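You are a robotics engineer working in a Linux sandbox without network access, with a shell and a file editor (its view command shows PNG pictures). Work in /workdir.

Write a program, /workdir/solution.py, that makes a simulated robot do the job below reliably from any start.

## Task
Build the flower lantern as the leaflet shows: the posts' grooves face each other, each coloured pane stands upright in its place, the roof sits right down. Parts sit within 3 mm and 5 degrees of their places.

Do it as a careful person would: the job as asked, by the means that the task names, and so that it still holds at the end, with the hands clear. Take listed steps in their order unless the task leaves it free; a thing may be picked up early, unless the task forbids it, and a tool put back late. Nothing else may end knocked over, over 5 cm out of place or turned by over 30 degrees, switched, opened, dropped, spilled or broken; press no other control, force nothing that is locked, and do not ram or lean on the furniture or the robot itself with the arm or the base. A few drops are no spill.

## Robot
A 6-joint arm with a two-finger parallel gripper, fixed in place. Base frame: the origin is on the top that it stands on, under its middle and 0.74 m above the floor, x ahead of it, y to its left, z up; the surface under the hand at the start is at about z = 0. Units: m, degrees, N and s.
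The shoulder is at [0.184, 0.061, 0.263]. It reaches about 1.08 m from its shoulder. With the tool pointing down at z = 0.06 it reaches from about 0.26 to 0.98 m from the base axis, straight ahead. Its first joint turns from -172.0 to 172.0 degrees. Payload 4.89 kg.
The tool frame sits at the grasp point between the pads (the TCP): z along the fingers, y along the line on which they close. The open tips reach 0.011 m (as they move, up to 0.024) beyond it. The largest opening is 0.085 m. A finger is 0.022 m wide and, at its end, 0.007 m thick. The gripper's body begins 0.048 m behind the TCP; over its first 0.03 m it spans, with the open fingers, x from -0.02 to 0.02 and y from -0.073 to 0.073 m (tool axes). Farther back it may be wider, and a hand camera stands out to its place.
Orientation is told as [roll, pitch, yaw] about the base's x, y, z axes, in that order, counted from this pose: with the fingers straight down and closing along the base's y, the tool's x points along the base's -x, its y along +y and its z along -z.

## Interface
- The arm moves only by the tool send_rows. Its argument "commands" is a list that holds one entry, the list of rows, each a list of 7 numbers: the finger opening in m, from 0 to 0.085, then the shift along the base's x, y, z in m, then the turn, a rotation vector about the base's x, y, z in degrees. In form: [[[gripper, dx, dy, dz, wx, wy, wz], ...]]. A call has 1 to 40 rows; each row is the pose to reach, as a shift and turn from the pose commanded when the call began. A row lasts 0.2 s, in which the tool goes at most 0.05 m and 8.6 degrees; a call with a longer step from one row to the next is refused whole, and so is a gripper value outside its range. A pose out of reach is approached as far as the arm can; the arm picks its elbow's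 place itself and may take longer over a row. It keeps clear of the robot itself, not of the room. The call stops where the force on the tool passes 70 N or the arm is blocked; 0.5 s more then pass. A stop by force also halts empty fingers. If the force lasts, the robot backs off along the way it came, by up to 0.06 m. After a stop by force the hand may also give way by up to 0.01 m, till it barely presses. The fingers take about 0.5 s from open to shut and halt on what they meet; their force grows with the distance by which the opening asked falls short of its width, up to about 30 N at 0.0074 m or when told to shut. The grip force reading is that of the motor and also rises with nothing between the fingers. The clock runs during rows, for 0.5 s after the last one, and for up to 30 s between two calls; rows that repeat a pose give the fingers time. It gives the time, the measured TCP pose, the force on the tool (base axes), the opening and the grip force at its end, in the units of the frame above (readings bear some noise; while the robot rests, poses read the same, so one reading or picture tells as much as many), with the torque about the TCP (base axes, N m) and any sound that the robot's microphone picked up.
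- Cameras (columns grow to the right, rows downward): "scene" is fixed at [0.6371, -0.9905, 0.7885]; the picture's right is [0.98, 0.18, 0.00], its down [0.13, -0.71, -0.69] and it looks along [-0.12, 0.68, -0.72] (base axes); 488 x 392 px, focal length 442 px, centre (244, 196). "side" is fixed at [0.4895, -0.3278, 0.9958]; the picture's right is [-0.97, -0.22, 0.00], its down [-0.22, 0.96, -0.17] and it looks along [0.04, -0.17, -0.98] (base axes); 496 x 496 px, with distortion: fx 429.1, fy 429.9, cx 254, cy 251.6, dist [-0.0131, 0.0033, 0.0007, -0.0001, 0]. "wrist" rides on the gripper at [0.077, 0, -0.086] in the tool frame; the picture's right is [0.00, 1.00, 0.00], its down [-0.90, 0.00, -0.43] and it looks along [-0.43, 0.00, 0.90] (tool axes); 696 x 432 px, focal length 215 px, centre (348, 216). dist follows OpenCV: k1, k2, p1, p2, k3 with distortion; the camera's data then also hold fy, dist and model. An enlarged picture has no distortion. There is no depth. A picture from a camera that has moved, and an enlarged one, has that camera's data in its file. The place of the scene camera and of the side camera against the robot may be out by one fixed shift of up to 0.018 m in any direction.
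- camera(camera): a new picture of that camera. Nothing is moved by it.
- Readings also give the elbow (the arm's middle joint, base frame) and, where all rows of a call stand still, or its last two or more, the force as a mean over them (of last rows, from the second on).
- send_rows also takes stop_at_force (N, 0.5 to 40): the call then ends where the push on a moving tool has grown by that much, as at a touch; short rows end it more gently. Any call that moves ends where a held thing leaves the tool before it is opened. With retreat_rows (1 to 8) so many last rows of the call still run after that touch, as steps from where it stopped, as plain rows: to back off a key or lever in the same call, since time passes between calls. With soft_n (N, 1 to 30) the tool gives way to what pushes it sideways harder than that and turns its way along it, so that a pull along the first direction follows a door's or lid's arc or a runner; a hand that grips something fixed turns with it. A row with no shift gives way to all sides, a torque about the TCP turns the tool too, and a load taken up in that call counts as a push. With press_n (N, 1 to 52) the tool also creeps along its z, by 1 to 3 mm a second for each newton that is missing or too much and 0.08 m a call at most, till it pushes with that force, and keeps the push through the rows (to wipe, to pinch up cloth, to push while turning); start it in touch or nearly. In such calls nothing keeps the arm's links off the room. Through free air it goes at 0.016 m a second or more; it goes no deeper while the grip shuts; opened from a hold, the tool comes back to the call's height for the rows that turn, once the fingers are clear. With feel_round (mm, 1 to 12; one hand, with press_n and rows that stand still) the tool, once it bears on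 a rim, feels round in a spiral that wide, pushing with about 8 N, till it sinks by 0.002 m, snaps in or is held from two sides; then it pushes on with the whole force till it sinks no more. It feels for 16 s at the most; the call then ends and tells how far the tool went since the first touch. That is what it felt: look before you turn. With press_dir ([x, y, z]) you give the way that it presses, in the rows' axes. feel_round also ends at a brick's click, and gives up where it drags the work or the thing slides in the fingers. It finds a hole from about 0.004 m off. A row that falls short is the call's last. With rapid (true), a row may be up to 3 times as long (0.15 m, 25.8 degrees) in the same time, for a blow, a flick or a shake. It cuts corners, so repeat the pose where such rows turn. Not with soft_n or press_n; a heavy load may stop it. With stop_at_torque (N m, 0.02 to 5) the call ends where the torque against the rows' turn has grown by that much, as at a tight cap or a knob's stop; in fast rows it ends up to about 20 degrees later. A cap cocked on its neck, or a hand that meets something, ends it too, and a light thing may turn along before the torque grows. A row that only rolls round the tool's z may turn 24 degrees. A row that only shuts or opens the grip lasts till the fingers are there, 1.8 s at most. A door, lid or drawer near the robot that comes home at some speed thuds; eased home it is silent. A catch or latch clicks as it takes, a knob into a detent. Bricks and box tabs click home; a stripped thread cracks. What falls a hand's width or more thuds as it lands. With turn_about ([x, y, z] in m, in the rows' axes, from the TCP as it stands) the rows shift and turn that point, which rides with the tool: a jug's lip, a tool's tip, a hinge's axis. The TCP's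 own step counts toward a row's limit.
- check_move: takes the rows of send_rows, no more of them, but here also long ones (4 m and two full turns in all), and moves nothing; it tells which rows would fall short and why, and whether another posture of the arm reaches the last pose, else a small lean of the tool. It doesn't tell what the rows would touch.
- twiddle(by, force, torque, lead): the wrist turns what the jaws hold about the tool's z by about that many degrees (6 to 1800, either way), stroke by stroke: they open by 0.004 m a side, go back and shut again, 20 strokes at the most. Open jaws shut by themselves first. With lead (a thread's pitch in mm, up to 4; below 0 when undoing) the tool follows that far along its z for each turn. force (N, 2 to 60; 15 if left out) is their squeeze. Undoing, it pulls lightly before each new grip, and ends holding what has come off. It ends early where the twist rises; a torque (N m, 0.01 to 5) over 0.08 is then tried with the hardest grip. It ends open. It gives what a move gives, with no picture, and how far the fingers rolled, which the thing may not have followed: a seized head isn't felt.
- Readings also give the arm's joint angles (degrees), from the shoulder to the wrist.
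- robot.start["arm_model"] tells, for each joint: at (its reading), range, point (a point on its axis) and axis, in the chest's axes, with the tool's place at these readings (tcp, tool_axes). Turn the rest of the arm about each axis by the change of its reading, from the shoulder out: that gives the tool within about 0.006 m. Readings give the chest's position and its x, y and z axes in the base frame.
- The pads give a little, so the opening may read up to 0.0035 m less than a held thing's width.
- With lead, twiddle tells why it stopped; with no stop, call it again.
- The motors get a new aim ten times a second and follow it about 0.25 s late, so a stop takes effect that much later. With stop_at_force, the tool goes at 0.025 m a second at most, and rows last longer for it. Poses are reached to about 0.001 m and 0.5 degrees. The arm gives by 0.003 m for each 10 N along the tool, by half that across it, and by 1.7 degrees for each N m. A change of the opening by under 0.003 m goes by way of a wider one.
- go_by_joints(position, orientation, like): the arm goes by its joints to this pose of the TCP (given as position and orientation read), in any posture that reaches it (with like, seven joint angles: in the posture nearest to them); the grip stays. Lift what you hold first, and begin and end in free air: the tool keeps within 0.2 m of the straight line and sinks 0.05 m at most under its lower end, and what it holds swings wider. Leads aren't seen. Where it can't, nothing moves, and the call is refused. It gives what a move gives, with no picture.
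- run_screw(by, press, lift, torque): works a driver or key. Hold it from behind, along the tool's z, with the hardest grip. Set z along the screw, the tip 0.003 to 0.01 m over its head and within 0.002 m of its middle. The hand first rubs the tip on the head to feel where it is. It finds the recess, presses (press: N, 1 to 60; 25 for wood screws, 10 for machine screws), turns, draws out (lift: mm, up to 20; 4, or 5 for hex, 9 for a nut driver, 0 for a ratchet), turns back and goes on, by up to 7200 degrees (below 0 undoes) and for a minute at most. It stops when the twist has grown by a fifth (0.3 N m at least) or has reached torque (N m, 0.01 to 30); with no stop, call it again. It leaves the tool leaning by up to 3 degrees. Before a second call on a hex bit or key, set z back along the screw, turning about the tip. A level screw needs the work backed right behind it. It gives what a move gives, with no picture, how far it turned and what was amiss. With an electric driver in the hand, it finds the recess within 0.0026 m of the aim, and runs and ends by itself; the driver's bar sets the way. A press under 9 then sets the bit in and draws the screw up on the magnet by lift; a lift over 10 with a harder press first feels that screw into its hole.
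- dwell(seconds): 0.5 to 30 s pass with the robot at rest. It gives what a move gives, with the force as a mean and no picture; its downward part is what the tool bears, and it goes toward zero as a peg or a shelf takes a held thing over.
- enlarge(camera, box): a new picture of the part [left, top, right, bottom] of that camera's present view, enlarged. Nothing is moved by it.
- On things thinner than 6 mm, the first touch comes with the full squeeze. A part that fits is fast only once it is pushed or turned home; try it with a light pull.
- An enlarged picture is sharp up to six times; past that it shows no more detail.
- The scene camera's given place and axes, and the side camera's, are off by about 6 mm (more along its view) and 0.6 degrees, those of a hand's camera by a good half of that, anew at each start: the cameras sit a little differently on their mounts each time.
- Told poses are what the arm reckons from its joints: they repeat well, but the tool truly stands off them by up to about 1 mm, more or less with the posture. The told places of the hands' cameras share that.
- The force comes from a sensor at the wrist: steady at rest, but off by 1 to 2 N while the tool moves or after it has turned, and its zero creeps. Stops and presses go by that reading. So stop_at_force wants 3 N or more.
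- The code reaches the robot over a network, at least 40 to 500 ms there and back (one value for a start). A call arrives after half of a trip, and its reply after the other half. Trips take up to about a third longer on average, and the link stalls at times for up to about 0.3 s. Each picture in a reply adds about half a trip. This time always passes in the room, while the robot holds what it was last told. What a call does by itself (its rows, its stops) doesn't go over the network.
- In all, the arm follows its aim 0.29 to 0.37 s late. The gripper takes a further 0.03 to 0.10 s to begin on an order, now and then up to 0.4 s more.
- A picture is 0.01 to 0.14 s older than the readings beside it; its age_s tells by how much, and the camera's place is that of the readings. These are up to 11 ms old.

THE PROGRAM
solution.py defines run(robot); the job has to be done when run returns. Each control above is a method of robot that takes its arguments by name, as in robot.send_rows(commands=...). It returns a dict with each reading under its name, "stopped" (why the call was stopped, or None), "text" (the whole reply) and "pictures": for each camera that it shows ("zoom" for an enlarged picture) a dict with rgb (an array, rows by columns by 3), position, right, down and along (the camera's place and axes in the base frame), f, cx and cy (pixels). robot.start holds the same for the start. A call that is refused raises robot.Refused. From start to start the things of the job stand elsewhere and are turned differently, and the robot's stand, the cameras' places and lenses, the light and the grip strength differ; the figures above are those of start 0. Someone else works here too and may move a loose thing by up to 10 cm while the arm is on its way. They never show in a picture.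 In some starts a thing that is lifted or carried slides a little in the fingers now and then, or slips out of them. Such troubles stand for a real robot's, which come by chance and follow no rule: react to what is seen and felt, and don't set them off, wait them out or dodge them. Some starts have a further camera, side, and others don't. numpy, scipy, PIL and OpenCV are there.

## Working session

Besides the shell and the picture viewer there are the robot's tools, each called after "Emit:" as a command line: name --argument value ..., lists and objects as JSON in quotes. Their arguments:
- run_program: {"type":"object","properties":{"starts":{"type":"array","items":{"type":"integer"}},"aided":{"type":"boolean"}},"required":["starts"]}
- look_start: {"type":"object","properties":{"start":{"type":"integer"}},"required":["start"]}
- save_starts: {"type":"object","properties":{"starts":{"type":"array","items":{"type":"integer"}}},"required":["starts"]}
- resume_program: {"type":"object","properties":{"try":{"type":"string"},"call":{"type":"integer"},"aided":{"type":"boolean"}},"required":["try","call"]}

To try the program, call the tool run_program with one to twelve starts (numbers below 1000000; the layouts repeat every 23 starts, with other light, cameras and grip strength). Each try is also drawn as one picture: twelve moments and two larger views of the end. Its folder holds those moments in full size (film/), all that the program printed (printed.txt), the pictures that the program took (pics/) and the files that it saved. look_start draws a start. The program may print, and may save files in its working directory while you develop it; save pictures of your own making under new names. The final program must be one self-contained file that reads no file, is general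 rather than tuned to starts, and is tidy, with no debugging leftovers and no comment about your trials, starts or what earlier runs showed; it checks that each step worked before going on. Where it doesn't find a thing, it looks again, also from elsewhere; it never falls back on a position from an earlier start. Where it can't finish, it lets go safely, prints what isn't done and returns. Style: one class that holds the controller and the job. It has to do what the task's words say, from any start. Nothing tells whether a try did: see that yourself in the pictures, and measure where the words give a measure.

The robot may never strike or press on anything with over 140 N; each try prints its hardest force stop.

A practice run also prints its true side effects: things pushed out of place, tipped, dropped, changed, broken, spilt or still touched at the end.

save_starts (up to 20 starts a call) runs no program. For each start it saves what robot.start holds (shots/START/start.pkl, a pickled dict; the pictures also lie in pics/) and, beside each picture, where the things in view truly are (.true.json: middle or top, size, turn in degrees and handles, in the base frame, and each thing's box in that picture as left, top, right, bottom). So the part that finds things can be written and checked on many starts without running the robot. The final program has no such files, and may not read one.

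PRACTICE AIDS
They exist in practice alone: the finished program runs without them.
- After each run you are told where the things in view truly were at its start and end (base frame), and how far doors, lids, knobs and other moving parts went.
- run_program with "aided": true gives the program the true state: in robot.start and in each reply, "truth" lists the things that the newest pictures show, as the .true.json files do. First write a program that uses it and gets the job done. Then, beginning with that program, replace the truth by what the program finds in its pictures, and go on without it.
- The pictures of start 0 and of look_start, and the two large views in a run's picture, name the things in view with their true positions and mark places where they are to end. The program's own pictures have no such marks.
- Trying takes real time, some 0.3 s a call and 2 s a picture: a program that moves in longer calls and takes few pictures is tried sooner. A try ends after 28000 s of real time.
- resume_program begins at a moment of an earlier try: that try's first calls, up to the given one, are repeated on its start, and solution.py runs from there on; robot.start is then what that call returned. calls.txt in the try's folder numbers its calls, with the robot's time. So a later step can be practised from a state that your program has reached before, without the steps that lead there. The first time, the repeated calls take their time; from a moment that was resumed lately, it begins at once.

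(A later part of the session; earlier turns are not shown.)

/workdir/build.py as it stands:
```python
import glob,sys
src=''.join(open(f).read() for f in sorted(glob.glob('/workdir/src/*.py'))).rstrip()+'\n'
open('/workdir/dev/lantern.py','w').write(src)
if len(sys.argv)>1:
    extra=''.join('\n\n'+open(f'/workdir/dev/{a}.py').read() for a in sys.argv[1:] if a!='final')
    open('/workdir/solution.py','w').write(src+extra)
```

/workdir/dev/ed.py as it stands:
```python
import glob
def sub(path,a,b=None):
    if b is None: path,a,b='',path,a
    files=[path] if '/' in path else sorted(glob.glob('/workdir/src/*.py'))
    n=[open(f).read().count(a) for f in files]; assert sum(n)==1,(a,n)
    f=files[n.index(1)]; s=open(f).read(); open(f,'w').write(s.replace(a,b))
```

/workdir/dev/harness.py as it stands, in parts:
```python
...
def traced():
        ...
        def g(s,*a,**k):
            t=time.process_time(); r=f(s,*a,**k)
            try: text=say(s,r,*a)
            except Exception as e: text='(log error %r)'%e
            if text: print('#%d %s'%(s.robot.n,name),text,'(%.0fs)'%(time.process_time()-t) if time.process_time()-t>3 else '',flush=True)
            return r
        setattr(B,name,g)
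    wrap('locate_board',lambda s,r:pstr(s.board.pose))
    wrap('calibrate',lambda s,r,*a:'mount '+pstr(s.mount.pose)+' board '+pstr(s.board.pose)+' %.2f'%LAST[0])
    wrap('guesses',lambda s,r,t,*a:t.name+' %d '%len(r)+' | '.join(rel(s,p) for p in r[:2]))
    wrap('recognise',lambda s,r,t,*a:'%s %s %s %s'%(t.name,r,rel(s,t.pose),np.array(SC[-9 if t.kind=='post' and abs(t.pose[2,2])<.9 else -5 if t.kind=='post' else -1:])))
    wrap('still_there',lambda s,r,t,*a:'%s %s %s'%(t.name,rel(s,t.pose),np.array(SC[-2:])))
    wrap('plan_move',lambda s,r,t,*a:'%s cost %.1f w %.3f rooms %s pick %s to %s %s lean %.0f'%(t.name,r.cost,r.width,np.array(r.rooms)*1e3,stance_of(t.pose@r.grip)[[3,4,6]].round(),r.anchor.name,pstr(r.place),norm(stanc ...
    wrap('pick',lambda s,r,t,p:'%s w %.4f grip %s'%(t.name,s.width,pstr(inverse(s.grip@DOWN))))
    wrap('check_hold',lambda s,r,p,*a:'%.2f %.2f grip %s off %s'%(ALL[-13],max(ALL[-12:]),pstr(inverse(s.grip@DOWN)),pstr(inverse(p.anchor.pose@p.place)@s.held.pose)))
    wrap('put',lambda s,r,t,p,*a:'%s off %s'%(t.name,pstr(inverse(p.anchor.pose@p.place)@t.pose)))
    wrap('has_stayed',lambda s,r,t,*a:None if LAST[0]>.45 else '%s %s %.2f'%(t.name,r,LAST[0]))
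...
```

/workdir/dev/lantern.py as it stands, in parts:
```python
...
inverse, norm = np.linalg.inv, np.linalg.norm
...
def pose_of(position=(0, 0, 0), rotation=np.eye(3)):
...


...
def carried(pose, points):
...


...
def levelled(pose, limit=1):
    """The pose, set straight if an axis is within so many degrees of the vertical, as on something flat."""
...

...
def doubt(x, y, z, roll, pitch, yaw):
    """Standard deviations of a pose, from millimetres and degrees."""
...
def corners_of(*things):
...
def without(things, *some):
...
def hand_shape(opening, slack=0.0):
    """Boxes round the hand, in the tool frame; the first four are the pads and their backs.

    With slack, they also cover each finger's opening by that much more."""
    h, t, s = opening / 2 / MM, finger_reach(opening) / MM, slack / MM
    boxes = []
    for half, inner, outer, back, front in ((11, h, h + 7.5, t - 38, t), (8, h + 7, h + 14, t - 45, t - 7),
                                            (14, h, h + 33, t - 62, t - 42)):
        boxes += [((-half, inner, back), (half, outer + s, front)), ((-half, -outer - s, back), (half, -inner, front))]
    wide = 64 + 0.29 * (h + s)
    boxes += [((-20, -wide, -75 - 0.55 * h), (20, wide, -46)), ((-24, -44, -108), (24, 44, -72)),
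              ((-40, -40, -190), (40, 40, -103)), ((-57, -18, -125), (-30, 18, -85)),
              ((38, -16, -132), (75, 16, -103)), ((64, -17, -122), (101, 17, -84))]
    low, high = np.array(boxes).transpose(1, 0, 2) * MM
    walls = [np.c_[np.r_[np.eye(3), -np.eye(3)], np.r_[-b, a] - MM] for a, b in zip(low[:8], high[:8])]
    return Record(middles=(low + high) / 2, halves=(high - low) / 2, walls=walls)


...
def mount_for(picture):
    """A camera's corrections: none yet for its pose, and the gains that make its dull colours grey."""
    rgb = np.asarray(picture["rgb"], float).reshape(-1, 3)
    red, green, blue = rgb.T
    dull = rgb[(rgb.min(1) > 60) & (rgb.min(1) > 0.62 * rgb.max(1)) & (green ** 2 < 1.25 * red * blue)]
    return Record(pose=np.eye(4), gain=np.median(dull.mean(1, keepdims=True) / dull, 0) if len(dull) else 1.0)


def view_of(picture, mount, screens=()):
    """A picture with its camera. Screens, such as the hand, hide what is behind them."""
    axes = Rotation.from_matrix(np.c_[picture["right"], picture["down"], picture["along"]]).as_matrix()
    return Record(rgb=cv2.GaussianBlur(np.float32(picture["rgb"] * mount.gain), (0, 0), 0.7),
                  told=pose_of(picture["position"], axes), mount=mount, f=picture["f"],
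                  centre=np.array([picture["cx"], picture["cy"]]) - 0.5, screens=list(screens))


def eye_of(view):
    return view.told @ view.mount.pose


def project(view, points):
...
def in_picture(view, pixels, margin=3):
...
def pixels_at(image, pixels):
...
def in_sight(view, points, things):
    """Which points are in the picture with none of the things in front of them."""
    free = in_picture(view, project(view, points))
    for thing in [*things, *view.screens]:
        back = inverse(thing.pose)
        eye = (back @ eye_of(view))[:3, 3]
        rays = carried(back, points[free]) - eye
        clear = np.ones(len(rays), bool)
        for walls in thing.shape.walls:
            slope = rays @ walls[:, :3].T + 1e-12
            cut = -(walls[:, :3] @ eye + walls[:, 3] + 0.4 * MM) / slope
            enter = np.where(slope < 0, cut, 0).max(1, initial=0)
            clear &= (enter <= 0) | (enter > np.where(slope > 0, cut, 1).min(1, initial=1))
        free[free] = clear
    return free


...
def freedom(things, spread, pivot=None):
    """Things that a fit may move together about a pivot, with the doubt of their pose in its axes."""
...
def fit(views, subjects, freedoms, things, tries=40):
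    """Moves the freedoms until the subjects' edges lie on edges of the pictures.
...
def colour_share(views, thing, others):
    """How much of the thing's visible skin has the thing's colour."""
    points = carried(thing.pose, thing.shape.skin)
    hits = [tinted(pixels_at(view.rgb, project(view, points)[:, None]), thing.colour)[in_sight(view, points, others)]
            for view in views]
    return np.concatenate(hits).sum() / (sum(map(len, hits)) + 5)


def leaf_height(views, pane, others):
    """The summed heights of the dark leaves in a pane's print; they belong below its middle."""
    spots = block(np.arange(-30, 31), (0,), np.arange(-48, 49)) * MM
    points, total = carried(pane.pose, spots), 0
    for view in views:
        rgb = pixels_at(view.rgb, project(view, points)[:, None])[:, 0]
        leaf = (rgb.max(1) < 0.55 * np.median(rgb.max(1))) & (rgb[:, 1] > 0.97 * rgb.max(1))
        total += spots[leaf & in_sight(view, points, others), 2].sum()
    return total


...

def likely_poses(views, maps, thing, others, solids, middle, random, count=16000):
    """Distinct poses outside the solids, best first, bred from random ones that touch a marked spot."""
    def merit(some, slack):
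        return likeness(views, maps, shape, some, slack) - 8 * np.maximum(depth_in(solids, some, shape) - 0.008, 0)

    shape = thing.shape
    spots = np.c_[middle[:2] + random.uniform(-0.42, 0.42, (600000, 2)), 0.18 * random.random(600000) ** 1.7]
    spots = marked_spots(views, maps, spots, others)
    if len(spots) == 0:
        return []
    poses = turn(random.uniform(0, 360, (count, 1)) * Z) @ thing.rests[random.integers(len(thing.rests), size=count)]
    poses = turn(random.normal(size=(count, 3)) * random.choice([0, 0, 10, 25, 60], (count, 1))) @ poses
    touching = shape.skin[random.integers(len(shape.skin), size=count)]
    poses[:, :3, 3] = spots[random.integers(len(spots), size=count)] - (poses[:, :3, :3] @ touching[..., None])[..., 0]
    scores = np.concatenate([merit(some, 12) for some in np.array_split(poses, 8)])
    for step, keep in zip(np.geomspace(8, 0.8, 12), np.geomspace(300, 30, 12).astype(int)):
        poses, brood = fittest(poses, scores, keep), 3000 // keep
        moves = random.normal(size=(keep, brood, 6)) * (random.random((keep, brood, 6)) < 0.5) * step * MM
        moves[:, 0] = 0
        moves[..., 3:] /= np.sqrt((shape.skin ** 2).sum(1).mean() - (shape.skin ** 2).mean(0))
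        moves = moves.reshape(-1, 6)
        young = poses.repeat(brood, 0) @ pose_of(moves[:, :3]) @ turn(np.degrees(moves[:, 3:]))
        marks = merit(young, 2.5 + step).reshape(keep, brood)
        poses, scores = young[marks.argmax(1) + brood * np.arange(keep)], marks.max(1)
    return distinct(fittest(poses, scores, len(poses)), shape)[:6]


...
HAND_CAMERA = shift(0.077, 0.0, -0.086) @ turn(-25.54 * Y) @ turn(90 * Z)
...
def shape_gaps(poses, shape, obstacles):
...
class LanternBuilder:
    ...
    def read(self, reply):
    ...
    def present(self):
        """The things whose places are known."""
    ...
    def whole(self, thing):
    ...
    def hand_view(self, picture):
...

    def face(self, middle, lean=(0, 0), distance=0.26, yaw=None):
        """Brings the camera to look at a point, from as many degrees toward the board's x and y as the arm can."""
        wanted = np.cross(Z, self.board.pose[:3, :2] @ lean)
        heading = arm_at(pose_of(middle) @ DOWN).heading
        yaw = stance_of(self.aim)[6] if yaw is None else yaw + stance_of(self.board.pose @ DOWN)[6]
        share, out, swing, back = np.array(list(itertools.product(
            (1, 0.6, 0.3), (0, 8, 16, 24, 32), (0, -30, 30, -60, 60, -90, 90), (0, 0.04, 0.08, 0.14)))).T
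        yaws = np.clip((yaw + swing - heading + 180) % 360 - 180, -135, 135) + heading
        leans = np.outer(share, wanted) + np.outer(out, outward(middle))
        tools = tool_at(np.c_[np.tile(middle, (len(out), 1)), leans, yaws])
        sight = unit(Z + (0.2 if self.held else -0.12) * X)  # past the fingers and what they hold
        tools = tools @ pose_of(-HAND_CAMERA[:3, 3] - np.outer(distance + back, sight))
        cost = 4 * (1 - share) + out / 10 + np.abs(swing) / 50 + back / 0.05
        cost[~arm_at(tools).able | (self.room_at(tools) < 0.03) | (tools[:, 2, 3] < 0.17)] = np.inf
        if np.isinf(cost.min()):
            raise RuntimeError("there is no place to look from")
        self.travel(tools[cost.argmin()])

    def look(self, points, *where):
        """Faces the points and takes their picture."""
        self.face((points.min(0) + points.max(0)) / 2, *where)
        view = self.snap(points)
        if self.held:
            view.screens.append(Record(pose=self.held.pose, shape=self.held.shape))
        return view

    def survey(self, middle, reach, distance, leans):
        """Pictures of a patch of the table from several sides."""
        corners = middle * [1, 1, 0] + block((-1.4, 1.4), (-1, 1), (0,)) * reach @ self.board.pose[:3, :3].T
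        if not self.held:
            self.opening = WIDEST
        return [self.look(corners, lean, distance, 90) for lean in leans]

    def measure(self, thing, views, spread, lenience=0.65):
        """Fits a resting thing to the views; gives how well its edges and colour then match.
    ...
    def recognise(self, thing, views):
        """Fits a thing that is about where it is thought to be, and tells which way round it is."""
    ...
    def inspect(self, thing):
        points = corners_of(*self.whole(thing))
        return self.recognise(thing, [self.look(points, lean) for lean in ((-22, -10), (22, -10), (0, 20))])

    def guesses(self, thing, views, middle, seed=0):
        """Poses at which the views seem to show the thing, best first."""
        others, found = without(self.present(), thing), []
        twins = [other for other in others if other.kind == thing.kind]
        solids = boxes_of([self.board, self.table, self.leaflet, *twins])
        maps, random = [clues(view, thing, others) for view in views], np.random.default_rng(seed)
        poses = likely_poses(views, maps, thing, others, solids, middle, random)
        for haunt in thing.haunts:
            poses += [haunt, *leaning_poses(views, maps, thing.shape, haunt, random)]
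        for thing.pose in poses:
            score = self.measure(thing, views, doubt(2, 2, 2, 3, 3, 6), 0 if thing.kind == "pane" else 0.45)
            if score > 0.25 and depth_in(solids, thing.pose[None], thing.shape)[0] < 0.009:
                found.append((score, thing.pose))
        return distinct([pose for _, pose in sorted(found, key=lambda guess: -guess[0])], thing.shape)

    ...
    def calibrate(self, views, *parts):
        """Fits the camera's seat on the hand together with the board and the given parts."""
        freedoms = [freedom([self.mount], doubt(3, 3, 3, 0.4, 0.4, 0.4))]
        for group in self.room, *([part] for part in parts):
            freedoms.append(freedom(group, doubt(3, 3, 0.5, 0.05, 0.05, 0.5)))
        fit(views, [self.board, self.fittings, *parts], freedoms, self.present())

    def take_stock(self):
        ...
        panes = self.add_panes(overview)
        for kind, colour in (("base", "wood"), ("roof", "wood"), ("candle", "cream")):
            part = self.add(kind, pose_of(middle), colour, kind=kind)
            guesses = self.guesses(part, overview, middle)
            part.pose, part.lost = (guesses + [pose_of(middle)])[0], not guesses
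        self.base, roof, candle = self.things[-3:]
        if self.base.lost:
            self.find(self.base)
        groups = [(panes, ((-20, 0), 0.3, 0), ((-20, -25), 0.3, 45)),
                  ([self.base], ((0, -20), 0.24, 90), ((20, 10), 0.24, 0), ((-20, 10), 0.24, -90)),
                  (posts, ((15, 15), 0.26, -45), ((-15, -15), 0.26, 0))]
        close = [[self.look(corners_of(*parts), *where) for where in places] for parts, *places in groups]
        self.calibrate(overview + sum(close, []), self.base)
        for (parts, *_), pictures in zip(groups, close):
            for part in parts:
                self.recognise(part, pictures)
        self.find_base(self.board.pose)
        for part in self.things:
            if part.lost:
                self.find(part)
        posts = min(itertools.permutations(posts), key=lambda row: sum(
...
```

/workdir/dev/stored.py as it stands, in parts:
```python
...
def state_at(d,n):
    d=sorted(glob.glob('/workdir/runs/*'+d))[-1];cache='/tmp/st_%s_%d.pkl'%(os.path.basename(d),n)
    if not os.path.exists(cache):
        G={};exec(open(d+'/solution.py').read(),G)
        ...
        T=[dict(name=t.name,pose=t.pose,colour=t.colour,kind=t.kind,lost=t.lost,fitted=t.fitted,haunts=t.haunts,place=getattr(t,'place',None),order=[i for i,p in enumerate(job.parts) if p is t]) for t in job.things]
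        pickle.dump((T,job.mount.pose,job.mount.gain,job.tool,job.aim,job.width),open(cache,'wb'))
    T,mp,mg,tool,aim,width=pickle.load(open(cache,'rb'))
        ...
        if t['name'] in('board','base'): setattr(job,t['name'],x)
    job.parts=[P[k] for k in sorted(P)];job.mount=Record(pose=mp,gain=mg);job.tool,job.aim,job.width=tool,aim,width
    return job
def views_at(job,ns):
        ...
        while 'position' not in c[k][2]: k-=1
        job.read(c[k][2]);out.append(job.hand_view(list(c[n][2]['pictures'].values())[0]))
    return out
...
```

```bash
cd /workdir && python - <<'E'
from PIL import Image
import glob, numpy as np, re
rows={}
for d in sorted(glob.glob('runs/0[1-9]*')):
    s=int(d.split('start')[1])
    fs=[f for f in sorted(glob.glob(d+'/pics/*_wrist.png')) if '000_' not in f]
    if not fs: continue
    a=np.asarray(Image.open(fs[0]).convert('RGB')).astype(float)
    rows[s]=(np.median(a),(a.max(2)>250).mean(),(a.min(2)>250).mean())
r=sorted(rows.items(),key=lambda x:-x[1][0]); print(len(r))
for k,v in r[:10]+r[-3:]: print(k,np.round(v,2))
E
grep -n "self.mount\|self.snap\|self.look\|hand_view\|self.survey" src/60_job.py
```

```text
119
406 [255.     0.76   0.72]
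38 [1.84e+02 6.00e-02 5.00e-02]
349 [1.67e+02 4.00e-02 1.00e-02]
340 [1.63e+02 4.00e-02 2.00e-02]
397 [1.61e+02 4.00e-02 1.00e-02]
282 [1.6e+02 3.0e-02 2.0e-02]
348 [1.6e+02 5.0e-02 2.0e-02]
371 [1.59e+02 4.00e-02 1.00e-02]
357 [1.57e+02 5.00e-02 0.00e+00]
352 [1.56e+02 5.00e-02 0.00e+00]
456791 [117.   0.   0.]
347 [115.   0.   0.]
389 [114.   0.   0.]
15:        self.held = self.grip = self.grip_index = self.mount = self.base = None
108:    def hand_view(self, picture):
109:        return view_of(picture, self.mount, [Record(pose=self.tool, shape=hand_shape(self.width))])
113:        local = carried(inverse(self.tool @ HAND_CAMERA @ self.mount.pose), points)
121:        return self.hand_view(self.robot.enlarge(camera="wrist", box=box)["pictures"]["zoom"])
144:        view = self.snap(points)
154:        return [self.look(corners, lean, distance, 90) for lean in leans]
199:        return self.recognise(thing, [self.look(points, lean) for lean in ((-22, -10), (22, -10), (0, 20))])
221:            views = self.survey(middle, 0.17, 0.42, ((-18, -12), (18, -12), (18, 12), (-18, 12)))
266:            self.mount = mount_for(pictures["wrist"])
267:            views = [self.hand_view(pictures["wrist"])]
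269:                        freedom([self.mount], doubt(1, 1, 4, 0.4, 0.4, 0.1))]
276:        freedoms = [freedom([self.mount], doubt(3, 3, 3, 0.4, 0.4, 0.4))]
285:        overview = self.survey(middle, 0.23, 0.5, ((-16, -12), (16, -12), (0, 12)))
299:        close = [[self.look(corners_of(*parts), *where) for where in places] for parts, *places in groups]
439:        views.append(self.snap(corners_of(part)))
481:        views, support = [self.snap(np.r_[points, foot - 0.02 * Z], 0.01), self.snap(nearest[None], 0.025)], 1
483:            views.append(self.snap(corners_of(*lantern), 0.02))
569:            views = [self.look(corners_of(self.base, newest, *earlier), lean) for lean in leans]
```

```bash
cd /workdir && cp -r src /tmp/src_before_glare && cat > /tmp/e.py <<'E'
from ed import sub
sub('''    """A camera's corrections: none yet for its pose, and the gains that make its dull colours grey."""''',
'''    """A camera's corrections: none yet for its pose, and the gains that make its dull colours grey.

    A dazzled camera shows edges only in the shade, and no true colours."""''')
sub('''    return Record(pose=np.eye(4), gain=np.median(dull.mean(1, keepdims=True) / dull, 0) if len(dull) else 1.0)
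''','''    return Record(pose=np.eye(4), gain=np.median(dull.mean(1, keepdims=True) / dull, 0) if len(dull) else 1.0,
                  dazzled=(rgb.max(1) > 250).mean() > 0.12)


def told_pose(picture):
    axes = np.c_[picture["right"], picture["down"], picture["along"]]
    return pose_of(picture["position"], Rotation.from_matrix(axes).as_matrix())
''')
sub('''    axes = Rotation.from_matrix(np.c_[picture["right"], picture["down"], picture["along"]]).as_matrix()
    return Record(rgb=cv2.GaussianBlur(np.float32(picture["rgb"] * mount.gain), (0, 0), 0.7),
                  told=pose_of(picture["position"], axes), mount=mount, f=picture["f"],
                  centre=np.array([picture["cx"], picture["cy"]]) - 0.5, screens=list(screens))
''','''    return Record(rgb=cv2.GaussianBlur(np.float32(picture["rgb"] * mount.gain), (0, 0), 0.7),
                  blank=mount.dazzled & (cv2.erode(np.uint8(picture["rgb"]).min(2), np.ones((9, 9))) > 235),
                  told=told_pose(picture), mount=mount, f=picture["f"],
                  centre=np.array([picture["cx"], picture["cy"]]) - 0.5, screens=list(screens))


def in_colour(views):
    return [view for view in views if not view.mount.dazzled]
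''')
sub('''    free = in_picture(view, project(view, points))
''','''    pixels = project(view, points)
    free = in_picture(view, pixels)
    column, row = np.int32(pixels[free]).T
    free[free] = ~view.blank[row, column]
''')
sub('''[in_sight(view, points, others)]
            for view in views]''','''[in_sight(view, points, others)]
            for view in in_colour(views)]''')
sub('''    for view in views:
        rgb = pixels_at(view.rgb, project(view, points)[:, None])[:, 0]''','''    for view in in_colour(views):
        rgb = pixels_at(view.rgb, project(view, points)[:, None])[:, 0]''')
sub('zip(low[:8], high[:8])','zip(low, high)')
sub('''def likely_poses(''','''def grounded(view, solids, pose, shape):
    """The pose, moved along the line of sight until the shape rests on the solids."""
    ray = pose[:3, 3] - eye_of(view)[:3, 3]
    return pose_of(-ray / ray[2] * shape_gaps(pose[None], shape, solids).min()) @ pose


def likely_poses(''')
sub('''self.grip_index = self.mount = self.base = None
        self.things, self.parts = [], []''','''self.grip_index = self.base = None
        self.things, self.parts, self.mounts = [], [], {}''')
s=open('src/60_job.py').read()
a,b=s.index('    def hand_view('),s.index('    def face(')
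sub(s[a:b],'''    def view_from(self, camera, picture):
        return view_of(picture, self.mounts[camera], [Record(pose=self.tool, shape=hand_shape(self.width))])

    def zoom(self, camera, points, margin):
        """A picture that is enlarged to just show the points."""
        wide = self.robot.start["pictures"][camera]
        told = self.tool @ HAND_CAMERA if camera == "wrist" else told_pose(wide)
        local = carried(inverse(told @ self.mounts[camera].pose), points)
        size = np.array(np.shape(wide["rgb"])[1::-1])
        pixels = np.concatenate([(local[:, :2] + side) / np.maximum(local[:, 2:], 0.03) for side in (margin, -margin)])
        pixels = np.clip(pixels * wide["f"] + [wide["cx"], wide["cy"]], 0, size)
        half = size / 2 * max((np.ptp(pixels, axis=0) / size).max(), 1 / 6)
        middle = np.clip((pixels.min(0) + pixels.max(0)) / 2, half, size - half)
        box = np.rint(np.r_[middle - half, middle + half]).astype(int).tolist()
        return self.view_from(camera, self.robot.enlarge(camera=camera, box=box)["pictures"]["zoom"])

    def snap(self, points, margin=0.015):
        return [self.zoom(camera, points, margin) for camera in self.mounts]

''')
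sub('''    def face(self, middle, lean=(0, 0), distance=0.26, yaw=None):''','''    def face(self, middle, lean, distance, yaw):''')
s=open('src/60_job.py').read()
a,b=s.index('    def look('),s.index('    def survey(')
sub(s[a:b],'''    def look(self, points, leans, distance=0.26, yaws=(None,)):
        """Pictures of the points from several sides."""
        views = []
        for lean, yaw in zip(leans, itertools.cycle(yaws)):
            self.face((points.min(0) + points.max(0)) / 2, lean, distance, yaw)
            for view in self.snap(points):
                if self.held:
                    view.screens.append(Record(pose=self.held.pose, shape=self.held.shape))
                views.append(view)
        return views

''')
sub('''"""Pictures of a patch of the table from several sides."""''','''"""Pictures of a patch of the table."""''')
sub('''[self.look(corners, lean, distance, 90) for lean in leans]''','''self.look(corners, leans, distance, (90,))''')
sub('''        points = corners_of(*self.whole(thing))
        return self.recognise(thing, [self.look(points, lean) for lean in ((-22, -10), (22, -10), (0, 20))])''',
'''        return self.recognise(thing, self.look(corners_of(*self.whole(thing)), ((-22, -10), (22, -10), (0, 20))))''')
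sub('''        others, found = without(self.present(), thing), []
''','''        views, others, found = in_colour(views), without(self.present(), thing), []
''')
sub('''        for haunt in thing.haunts:
''','''        if self.mounts["wrist"].dazzled:  # the scene camera alone leaves the distance open
            poses = [grounded(views[0], solids, levelled(pose, 15), thing.shape) for pose in poses]
        for haunt in thing.haunts:
''')
sub('''            self.mount = mount_for(pictures["wrist"])
            views = [self.hand_view(pictures["wrist"])]
            freedoms = [freedom(self.room, doubt(12, 12, 0.1, 0.1, 0.1, 2)),
                        freedom([self.mount], doubt(1, 1, 4, 0.4, 0.4, 0.1))]
            if fit(views, [self.board, self.fittings], freedoms, self.room, 200) > 0.42:
                return views
        raise LookupError("the work board is nowhere to be seen")
''','''            if views := self.choose_cameras(pictures):
                return views
        raise LookupError("the work board is nowhere to be seen")

    def choose_cameras(self, pictures):
        """Uses the hand's camera, and with a dazzled one the scene camera too; gives views if they show the board."""
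        cameras = ("wrist", "scene") if mount_for(pictures["wrist"]).dazzled else ("wrist",)
        self.mounts = {camera: mount_for(pictures[camera]) for camera in cameras}
        views, subjects = [self.view_from(camera, pictures[camera]) for camera in cameras], [self.board, self.fittings]
        freedoms = [freedom(self.room, doubt(12, 12, 0.1, 0.1, 0.1, 2)),
                    freedom([self.mounts["wrist"]], doubt(1, 1, 4, 0.4, 0.4, 0.1))]
        support = fit(views[:1], subjects, freedoms, self.room, 200)
        for view in views[1:]:
            fit([view], subjects, [freedom([view.mount], doubt(12, 12, 12, 0.6, 0.6, 0.6))], self.room, 200)
        return views if support > 0.42 else []
''')
sub('''        """Fits the camera's seat on the hand together with the board and the given parts."""
        freedoms = [freedom([self.mount], doubt(3, 3, 3, 0.4, 0.4, 0.4))]''','''        """Fits how the cameras sit on their mounts together with the board and the given parts."""
        freedoms = [freedom([mount], doubt(3, 3, 3, 0.4, 0.4, 0.4)) for mount in self.mounts.values()]''')
s=open('src/60_job.py').read()
a,b=s.index('        groups = [(panes'),s.index('        self.calibrate(overview + sum')
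sub(s[a:b],'''        groups = [(panes, ((-20, 0), (-20, -25)), 0.3, (0, 45)),
                  ([self.base], ((0, -20), (20, 10), (-20, 10)), 0.24, (90, 0, -90)),
                  (posts, ((15, 15), (-15, -15)), 0.26, (-45, 0))]
        close = [self.look(corners_of(*parts), *how) for parts, *how in groups]
''')
sub('''        views.append(self.snap(corners_of(part)))
        pose = part.pose
        score = self.measure(part, views[-1:], doubt(1.5, 1.5, 1.5, 1, 1, 1))
''','''        pose, newest = part.pose, self.snap(corners_of(part))
        views.extend(newest)
        score = self.measure(part, newest, doubt(1.5, 1.5, 1.5, 1, 1, 1))
''')
sub('''[self.snap(np.r_[points, foot - 0.02 * Z], 0.01), self.snap(nearest[None], 0.025)], 1''','''self.snap(np.r_[points, foot - 0.02 * Z], 0.01) + self.snap(nearest[None], 0.025), 1''')
sub('''views.append(self.snap(corners_of(*lantern), 0.02))''','''views += self.snap(corners_of(*lantern), 0.02)''')
sub('''[self.look(corners_of(self.base, newest, *earlier), lean) for lean in leans]''','''self.look(corners_of(self.base, newest, *earlier), leans)''')
E
./p /tmp/e.py && sed -i "s/pstr(s.mount.pose)/' '.join(pstr(m.pose) for m in s.mounts.values())/" dev/harness.py && sed -i "s/job.mount.pose,job.mount.gain/*(lambda m:(m.pose,m.gain))(job.mount if hasattr(job,'mount') else job.mounts['wrist'])/; s/job.mount=Record(pose=mp,gain=mg)/job.mounts=dict(wrist=Record(pose=mp,gain=mg,dazzled=False))/; s/job.hand_view(/job.view_from('wrist',/" dev/stored.py && python build.py harness && awk 'length>120' dev/lantern.py
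```

```text
(no output)
```

Emit:
run_program --starts '[406]'

```text
start 406: the program ran to its end; ended at 655 s after 459 calls; force stops 0; side effects: none; picture: runs/048_start406/film.png
truly, at the start (base frame, m): lantern post middle [0.3, -0.358, 0.08], turned 45.0 degrees; lantern post middle [0.342, -0.4, 0.08], turned -45.0 degrees; lantern post middle [0.346, -0.312, 0.08], turned -135.0 degrees; lantern post middle [0.388, -0.354, 0.08], turned 135.0 degrees; pink flower pane middle [0.682, -0.598, 0.067], turned -45.0 degrees; yellow flower pane middle [0.604, -0.676, 0.067], turned -45.0 degrees; green flower pane middle [0.721, -0.559, 0.067], turned -45.0 degrees; blue flower pane middle [0.643, -0.637, 0.067], turned -45.0 degrees; battery candle middle [0.684, -0.716, 0.033], turned 168.0 degrees; lantern roof middle [0.482, -0.31, 0.038], turned -45.0 degrees; lantern base middle [0.491, -0.499, 0.029], turned -45.0 degrees
truly, at the end (base frame, m): lantern post middle [0.49, -0.56, 0.095], turned 45.0 degrees; lantern post middle [0.43, -0.499, 0.095], turned -45.0 degrees; lantern post middle [0.491, -0.438, 0.095], turned -135.0 degrees; lantern post middle [0.551, -0.499, 0.095], turned 135.0 degrees; pink flower pane middle [0.46, -0.529, 0.098], turned -46.0 degrees; yellow flower pane middle [0.52, -0.53, 0.098], turned -136.0 degrees; green flower pane middle [0.521, -0.468, 0.098], turned -46.0 degrees; blue flower pane middle [0.46, -0.468, 0.098], turned -135.0 degrees; battery candle middle [0.49, -0.499, 0.067], turned 168.0 degrees; lantern roof middle [0.491, -0.499, 0.182], turned -45.0 degrees; lantern base middle [0.491, -0.499, 0.029], turned -45.0 degrees; lantern work board middle [0.53, -0.46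, 0.017], turned -45.0 degrees; lantern leaflet middle [0.722, -0.269, 0.133], turned -45.0 degrees
The lantern is built.
cpu 54
```

```bash
cd /workdir && cut -c1-200 runs/048_start406/log.txt | head -60
```

```text
#5 locate_board [ 524.6 -465.8   -0. ] [  0.    0.  -44.7] 
#14 calibrate mount [2.4 2.2 3.3] [-0.1 -0.3  0.2] [15.  -2.8 11.4] [ 0.1 -0.7  0.4] board [ 528.5 -458.4   -0.9] [  0.1   0.  -44.8] 0.58 
#14 guesses base 2 [ -0.5 -54.2  42.4] [-0.1 -0.  -0.1] | [ 78.1 -76.9  78.5] [109.7 -14.9  88.1] (4s)
#14 guesses roof 4 [-140.6   72.5   22.4] [  0.   -0.1 -89.9] | [-86.1  48.7  86.2] [ 75.4 -19.5  77.4] (3s)
#14 guesses candle 1 [290.2 -70.8  23.5] [-0.1 -0.  -1.8] 
#35 calibrate mount [-0.2  0.6  1.7] [-0.3 -0.2  0.2] [10.6 -1.9  9.5] [ 0.1 -0.5  0.4] board [ 529.3 -460.7   -0.1] [  0.2  -0.1 -44.9] 0.66 
#35 recognise green pane True [205.3  65.4  66.3] [-0.2  0.1 -0. ] [0.68] 
#35 recognise blue pane True [205.2 -44.8  68.1] [-0.2  0.1  0.1] [0.7] 
#35 recognise yellow pane True [204.9 -99.7  67.7] [-0.2  0.1  0.1] [0.74] 
#35 recognise pink pane True [205.3  10.2  67.6] [-0.2  0.1 -0. ] [0.68] 
#35 recognise base True [ -0.3 -54.8  43.7] [-0.2  0.1 -0. ] [0.79] 
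#35 recognise post True [-175.4  -89.1   80.7] [-0.2  0.1  0.4] [0.62 0.63 0.53 0.42 0.52] 
#35 recognise post True [-175.   -24.3   81.2] [   0.2   -0.1 -179.2] [0.41 0.41 0.5  0.63 0.54] 
#35 recognise post True [-235.1  -89.2   81.6] [ 0.1  0.2 91.1] [0.53 0.53 0.64 0.55 0.46] 
#35 recognise post True [-234.9  -24.2   81.2] [ -0.1  -0.2 -89.7] [0.61 0.61 0.5  0.6  0.69] 
#44 recognise candle True [290.  -71.1  23.5] [-0.2  0.1  0. ] [0.78] 
#44 plan_move candle cost 2.6 w 0.038 rooms [5.66 4.  ] pick [ -6.  -6. -45.] to base [ 0.  0. 15.] [0. 0. 0.] lean 8 
#47 still_there candle [290.1 -71.1  23.3] [-0.2  0.1  0. ] [0.78 0.77] 
#50 still_there candle [290.1 -71.2  23.3] [-0.2  0.1 -0. ] [0.53 0.79] 
#54 pick candle w 0.0374 grip [ -0.6   0.  -18.3] [0. 8. 0.] 
#61 check_hold 0.80 0.71 grip [ -0.8   0.3 -17.7] [-0.2  8.2  0. ] off [ 0.2  0.2 46. ] [-0.2  0.2  0.2] 
#69 check_hold 0.77 0.78 grip [ -0.7   0.4 -17.7] [-0.2  8.2  0. ] off [ 0.2 -0.1 15.5] [-0.2  0.3  0.2] 
   #72 stopped in row 3: the force on the tool changed by as much a [] [0.4887, -0.4984, 0.0755] 119.5
#74 put candle off [-0.1 -0.3 -0.2] [-0.2  0.1  0.2] 
#80 sits_right candle True [0.71 0.71] off [-0.2 -0.7  0.5] [ 0.   0.  -0.9] base [ -0.4 -54.8  43.5] [-0.2  0.1 -0.1] 
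#80 plan_move post cost 0.1 w 0.016 rooms [10. 10.] pick [ -0.   0. -44.] to base [ 43.  -43.   51.5] [ 0.  0. 90.] lean 0 
#83 still_there post [-235.   -89.3   81.5] [ 0.1  0.2 91.3] [0.62 0.54] 
#86 still_there post [-235.6  -89.1   80.7] [ 0.1  0.2 91.6] [0.64 0.56] 
#90 pick post w 0.0164 grip [  0.   -0.  -56.1] [ 0.  0. 90.] 
#97 check_hold 0.60 0.69 grip [  0.1  -0.2 -54.5] [ 0.3  0.4 90.2] off [ 0.6  0.3 57.1] [0.3 0.3 0.1] 
#105 check_hold 0.68 0.68 grip [  0.3  -0.  -54.4] [ 0.3  0.3 90.1] off [ 0.6 -0.1 26.8] [ 0.1 -0.2 -0.5] 
   #107 stopped in row 7: the force on the tool changed by as much a [] [0.4897, -0.5608, 0.1632] 167.3
#113 check_hold 0.70 0.70 grip [  0.2  -0.2 -54.3] [ 0.4  0.4 90.1] off [-0.3 -0.6 14. ] [-0.1 -0.2 -0.5] 
#122 check_hold 0.71 0.71 grip [  0.1   0.1 -54.6] [ 0.4  0.3 90.1] off [-0.1 -1.5 26.6] [-0.  -0.2 -0. ] 
   #126 stopped in row 5: the force on the tool changed by as much a [] [0.4893, -0.5603, 0.1512] 187.8
#128 put post off [-0.2 -0.1  1.6] [-0.1 -0.1 -0. ] (4s)
#134 sits_right post True [0.56 0.55] off [ 0.7 -0.2  1.8] [0.  0.  0.9] base [ -0.5 -55.   43.7] [-0.2  0.1 -0.1] 
#134 plan_move post cost 0.0 w 0.016 rooms [10. 10.] pick [  0.   0. -44.] to base [43.  43.  51.5] [  0.   0. 180.] lean 0 
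#137 still_there post [-174.7  -24.4   80.9] [   0.2   -0.1 -179.1] [0.71 0.61] 
#140 still_there post [-174.5  -24.5   81.1] [   0.2   -0.1 -179.5] [0.67 0.64] 
#144 pick post w 0.0161 grip [  0.   -0.  -56.1] [  0.   0. 180.] 
#151 check_hold 0.60 0.79 grip [  1.   -0.4 -56.2] [  0.2   0.  180. ] off [-0.5  0.6 56.2] [ 0.5 -0.2  0.2] 
#159 check_hold 0.76 0.76 grip [  0.9  -0.3 -56. ] [  0.2   0.  179.9] off [ 0.5 -0.9 27. ] [ 0.5 -0.2  0.1] 
   #163 stopped in row 5: the force on the tool changed by as much a [] [0.5513, -0.4977, 0.1521] 237.9
#165 put post off [-0.3 -0.3  1.3] [0.6 0.1 0.1] 
#171 sits_right post True [0.65 0.64] off [-0.5 -0.4 -0.6] [-0.   0.   0.7] base [ -0.7 -54.7  43.6] [-0.2  0.1  0.2] 
#171 plan_move post cost 0.1 w 0.016 rooms [10. 10.] pick [ -0.   0. -44.] to base [-43.  -43.   51.5] [0. 0. 0.] lean 0 
#174 still_there post [-175.5  -89.3   80.6] [-0.2  0.1  1.3] [0.66 0.52] 
#177 still_there post [-175.5  -89.3   80.5] [-0.2  0.1  1.6] [0.63 0.55] 
#181 pick post w 0.0161 grip [ -0.    0.  -56.1] [0. 0. 0.] 
#188 check_hold 0.52 0.69 grip [  1.8   0.1 -58.5] [-0.   0.1  0.7] off [ 0.6  1.3 54.4] [0.5 0.3 0.9] 
#196 check_hold 0.70 0.70 grip [  1.8  -0.  -58.4] [-0.   0.2  0.7] off [ 0.4 -0.3 27.5] [ 0.5  0.5 -0.1] 
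   #200 stopped in row 5: the force on the tool changed by as much a [] [0.4277, -0.4996, 0.1512] 287.7
#202 put post off [ 0.7 -0.5 -1.8] [ 0.8  0.3 -0.1] 
#208 sits_right post True [0.69 0.69] off [0.3 0.4 2. ] [-0.   0.  -0.5] base [ -0.7 -54.6  43.3] [-0.2  0.1  0.1] 
#208 plan_move post cost 0.0 w 0.016 rooms [10. 10.] pick [  0.   0. -45.] to base [-43.   43.   51.5] [  0.   0. -90.] lean 0 
#211 still_there post [-234.7  -24.3   80.9] [ -0.1  -0.2 -89.7] [0.73 0.63] 
#214 still_there post [-235.2  -24.2   80.1] [ -0.1  -0.2 -89. ] [0.71 0.63] 
#218 pick post w 0.0161 grip [ -0.   -0.  -56.1] [ -0.   0. -90.] 
#225 check_hold 0.53 0.73 grip [  1.2  -0.1 -57.5] [ -0.5  -0.  -89.5] off [ 0.8  0.3 54. ] [-0.6 -0.1  0.7] 
```

```bash
cd /workdir && cat > dev/dazzle.py <<'E'
# ---- practice only: overexposes the wrist pictures
class Dazzle:
    def __init__(s,r):
        s.r=r; s.Refused=r.Refused
        s.g=[1.8,2.5,3.3,4.0][int(abs(sum(r.start['position']))*1e4)%4]; print('gain',s.g)
        s.start=dict(r.start); s.start['pictures']=dict(r.start['pictures'],wrist=s.burn(r.start['pictures']['wrist']))
    def burn(s,p): return dict(p,rgb=np.uint8(np.clip(cv2.bilateralFilter(np.float32(p['rgb']),5,12,1.5)*s.g,0,255)))
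    def __getattr__(s,name):
        def call(**kw):
            rep=getattr(s.r,name)(**kw)
            if kw.get('camera')=='wrist': rep=dict(rep,pictures={k:s.burn(v) for k,v in rep['pictures'].items()})
            return rep
        return call
run0=run
def run(robot): run0(Dazzle(robot))
E
python build.py harness dazzle
```

```text
(no output)
```

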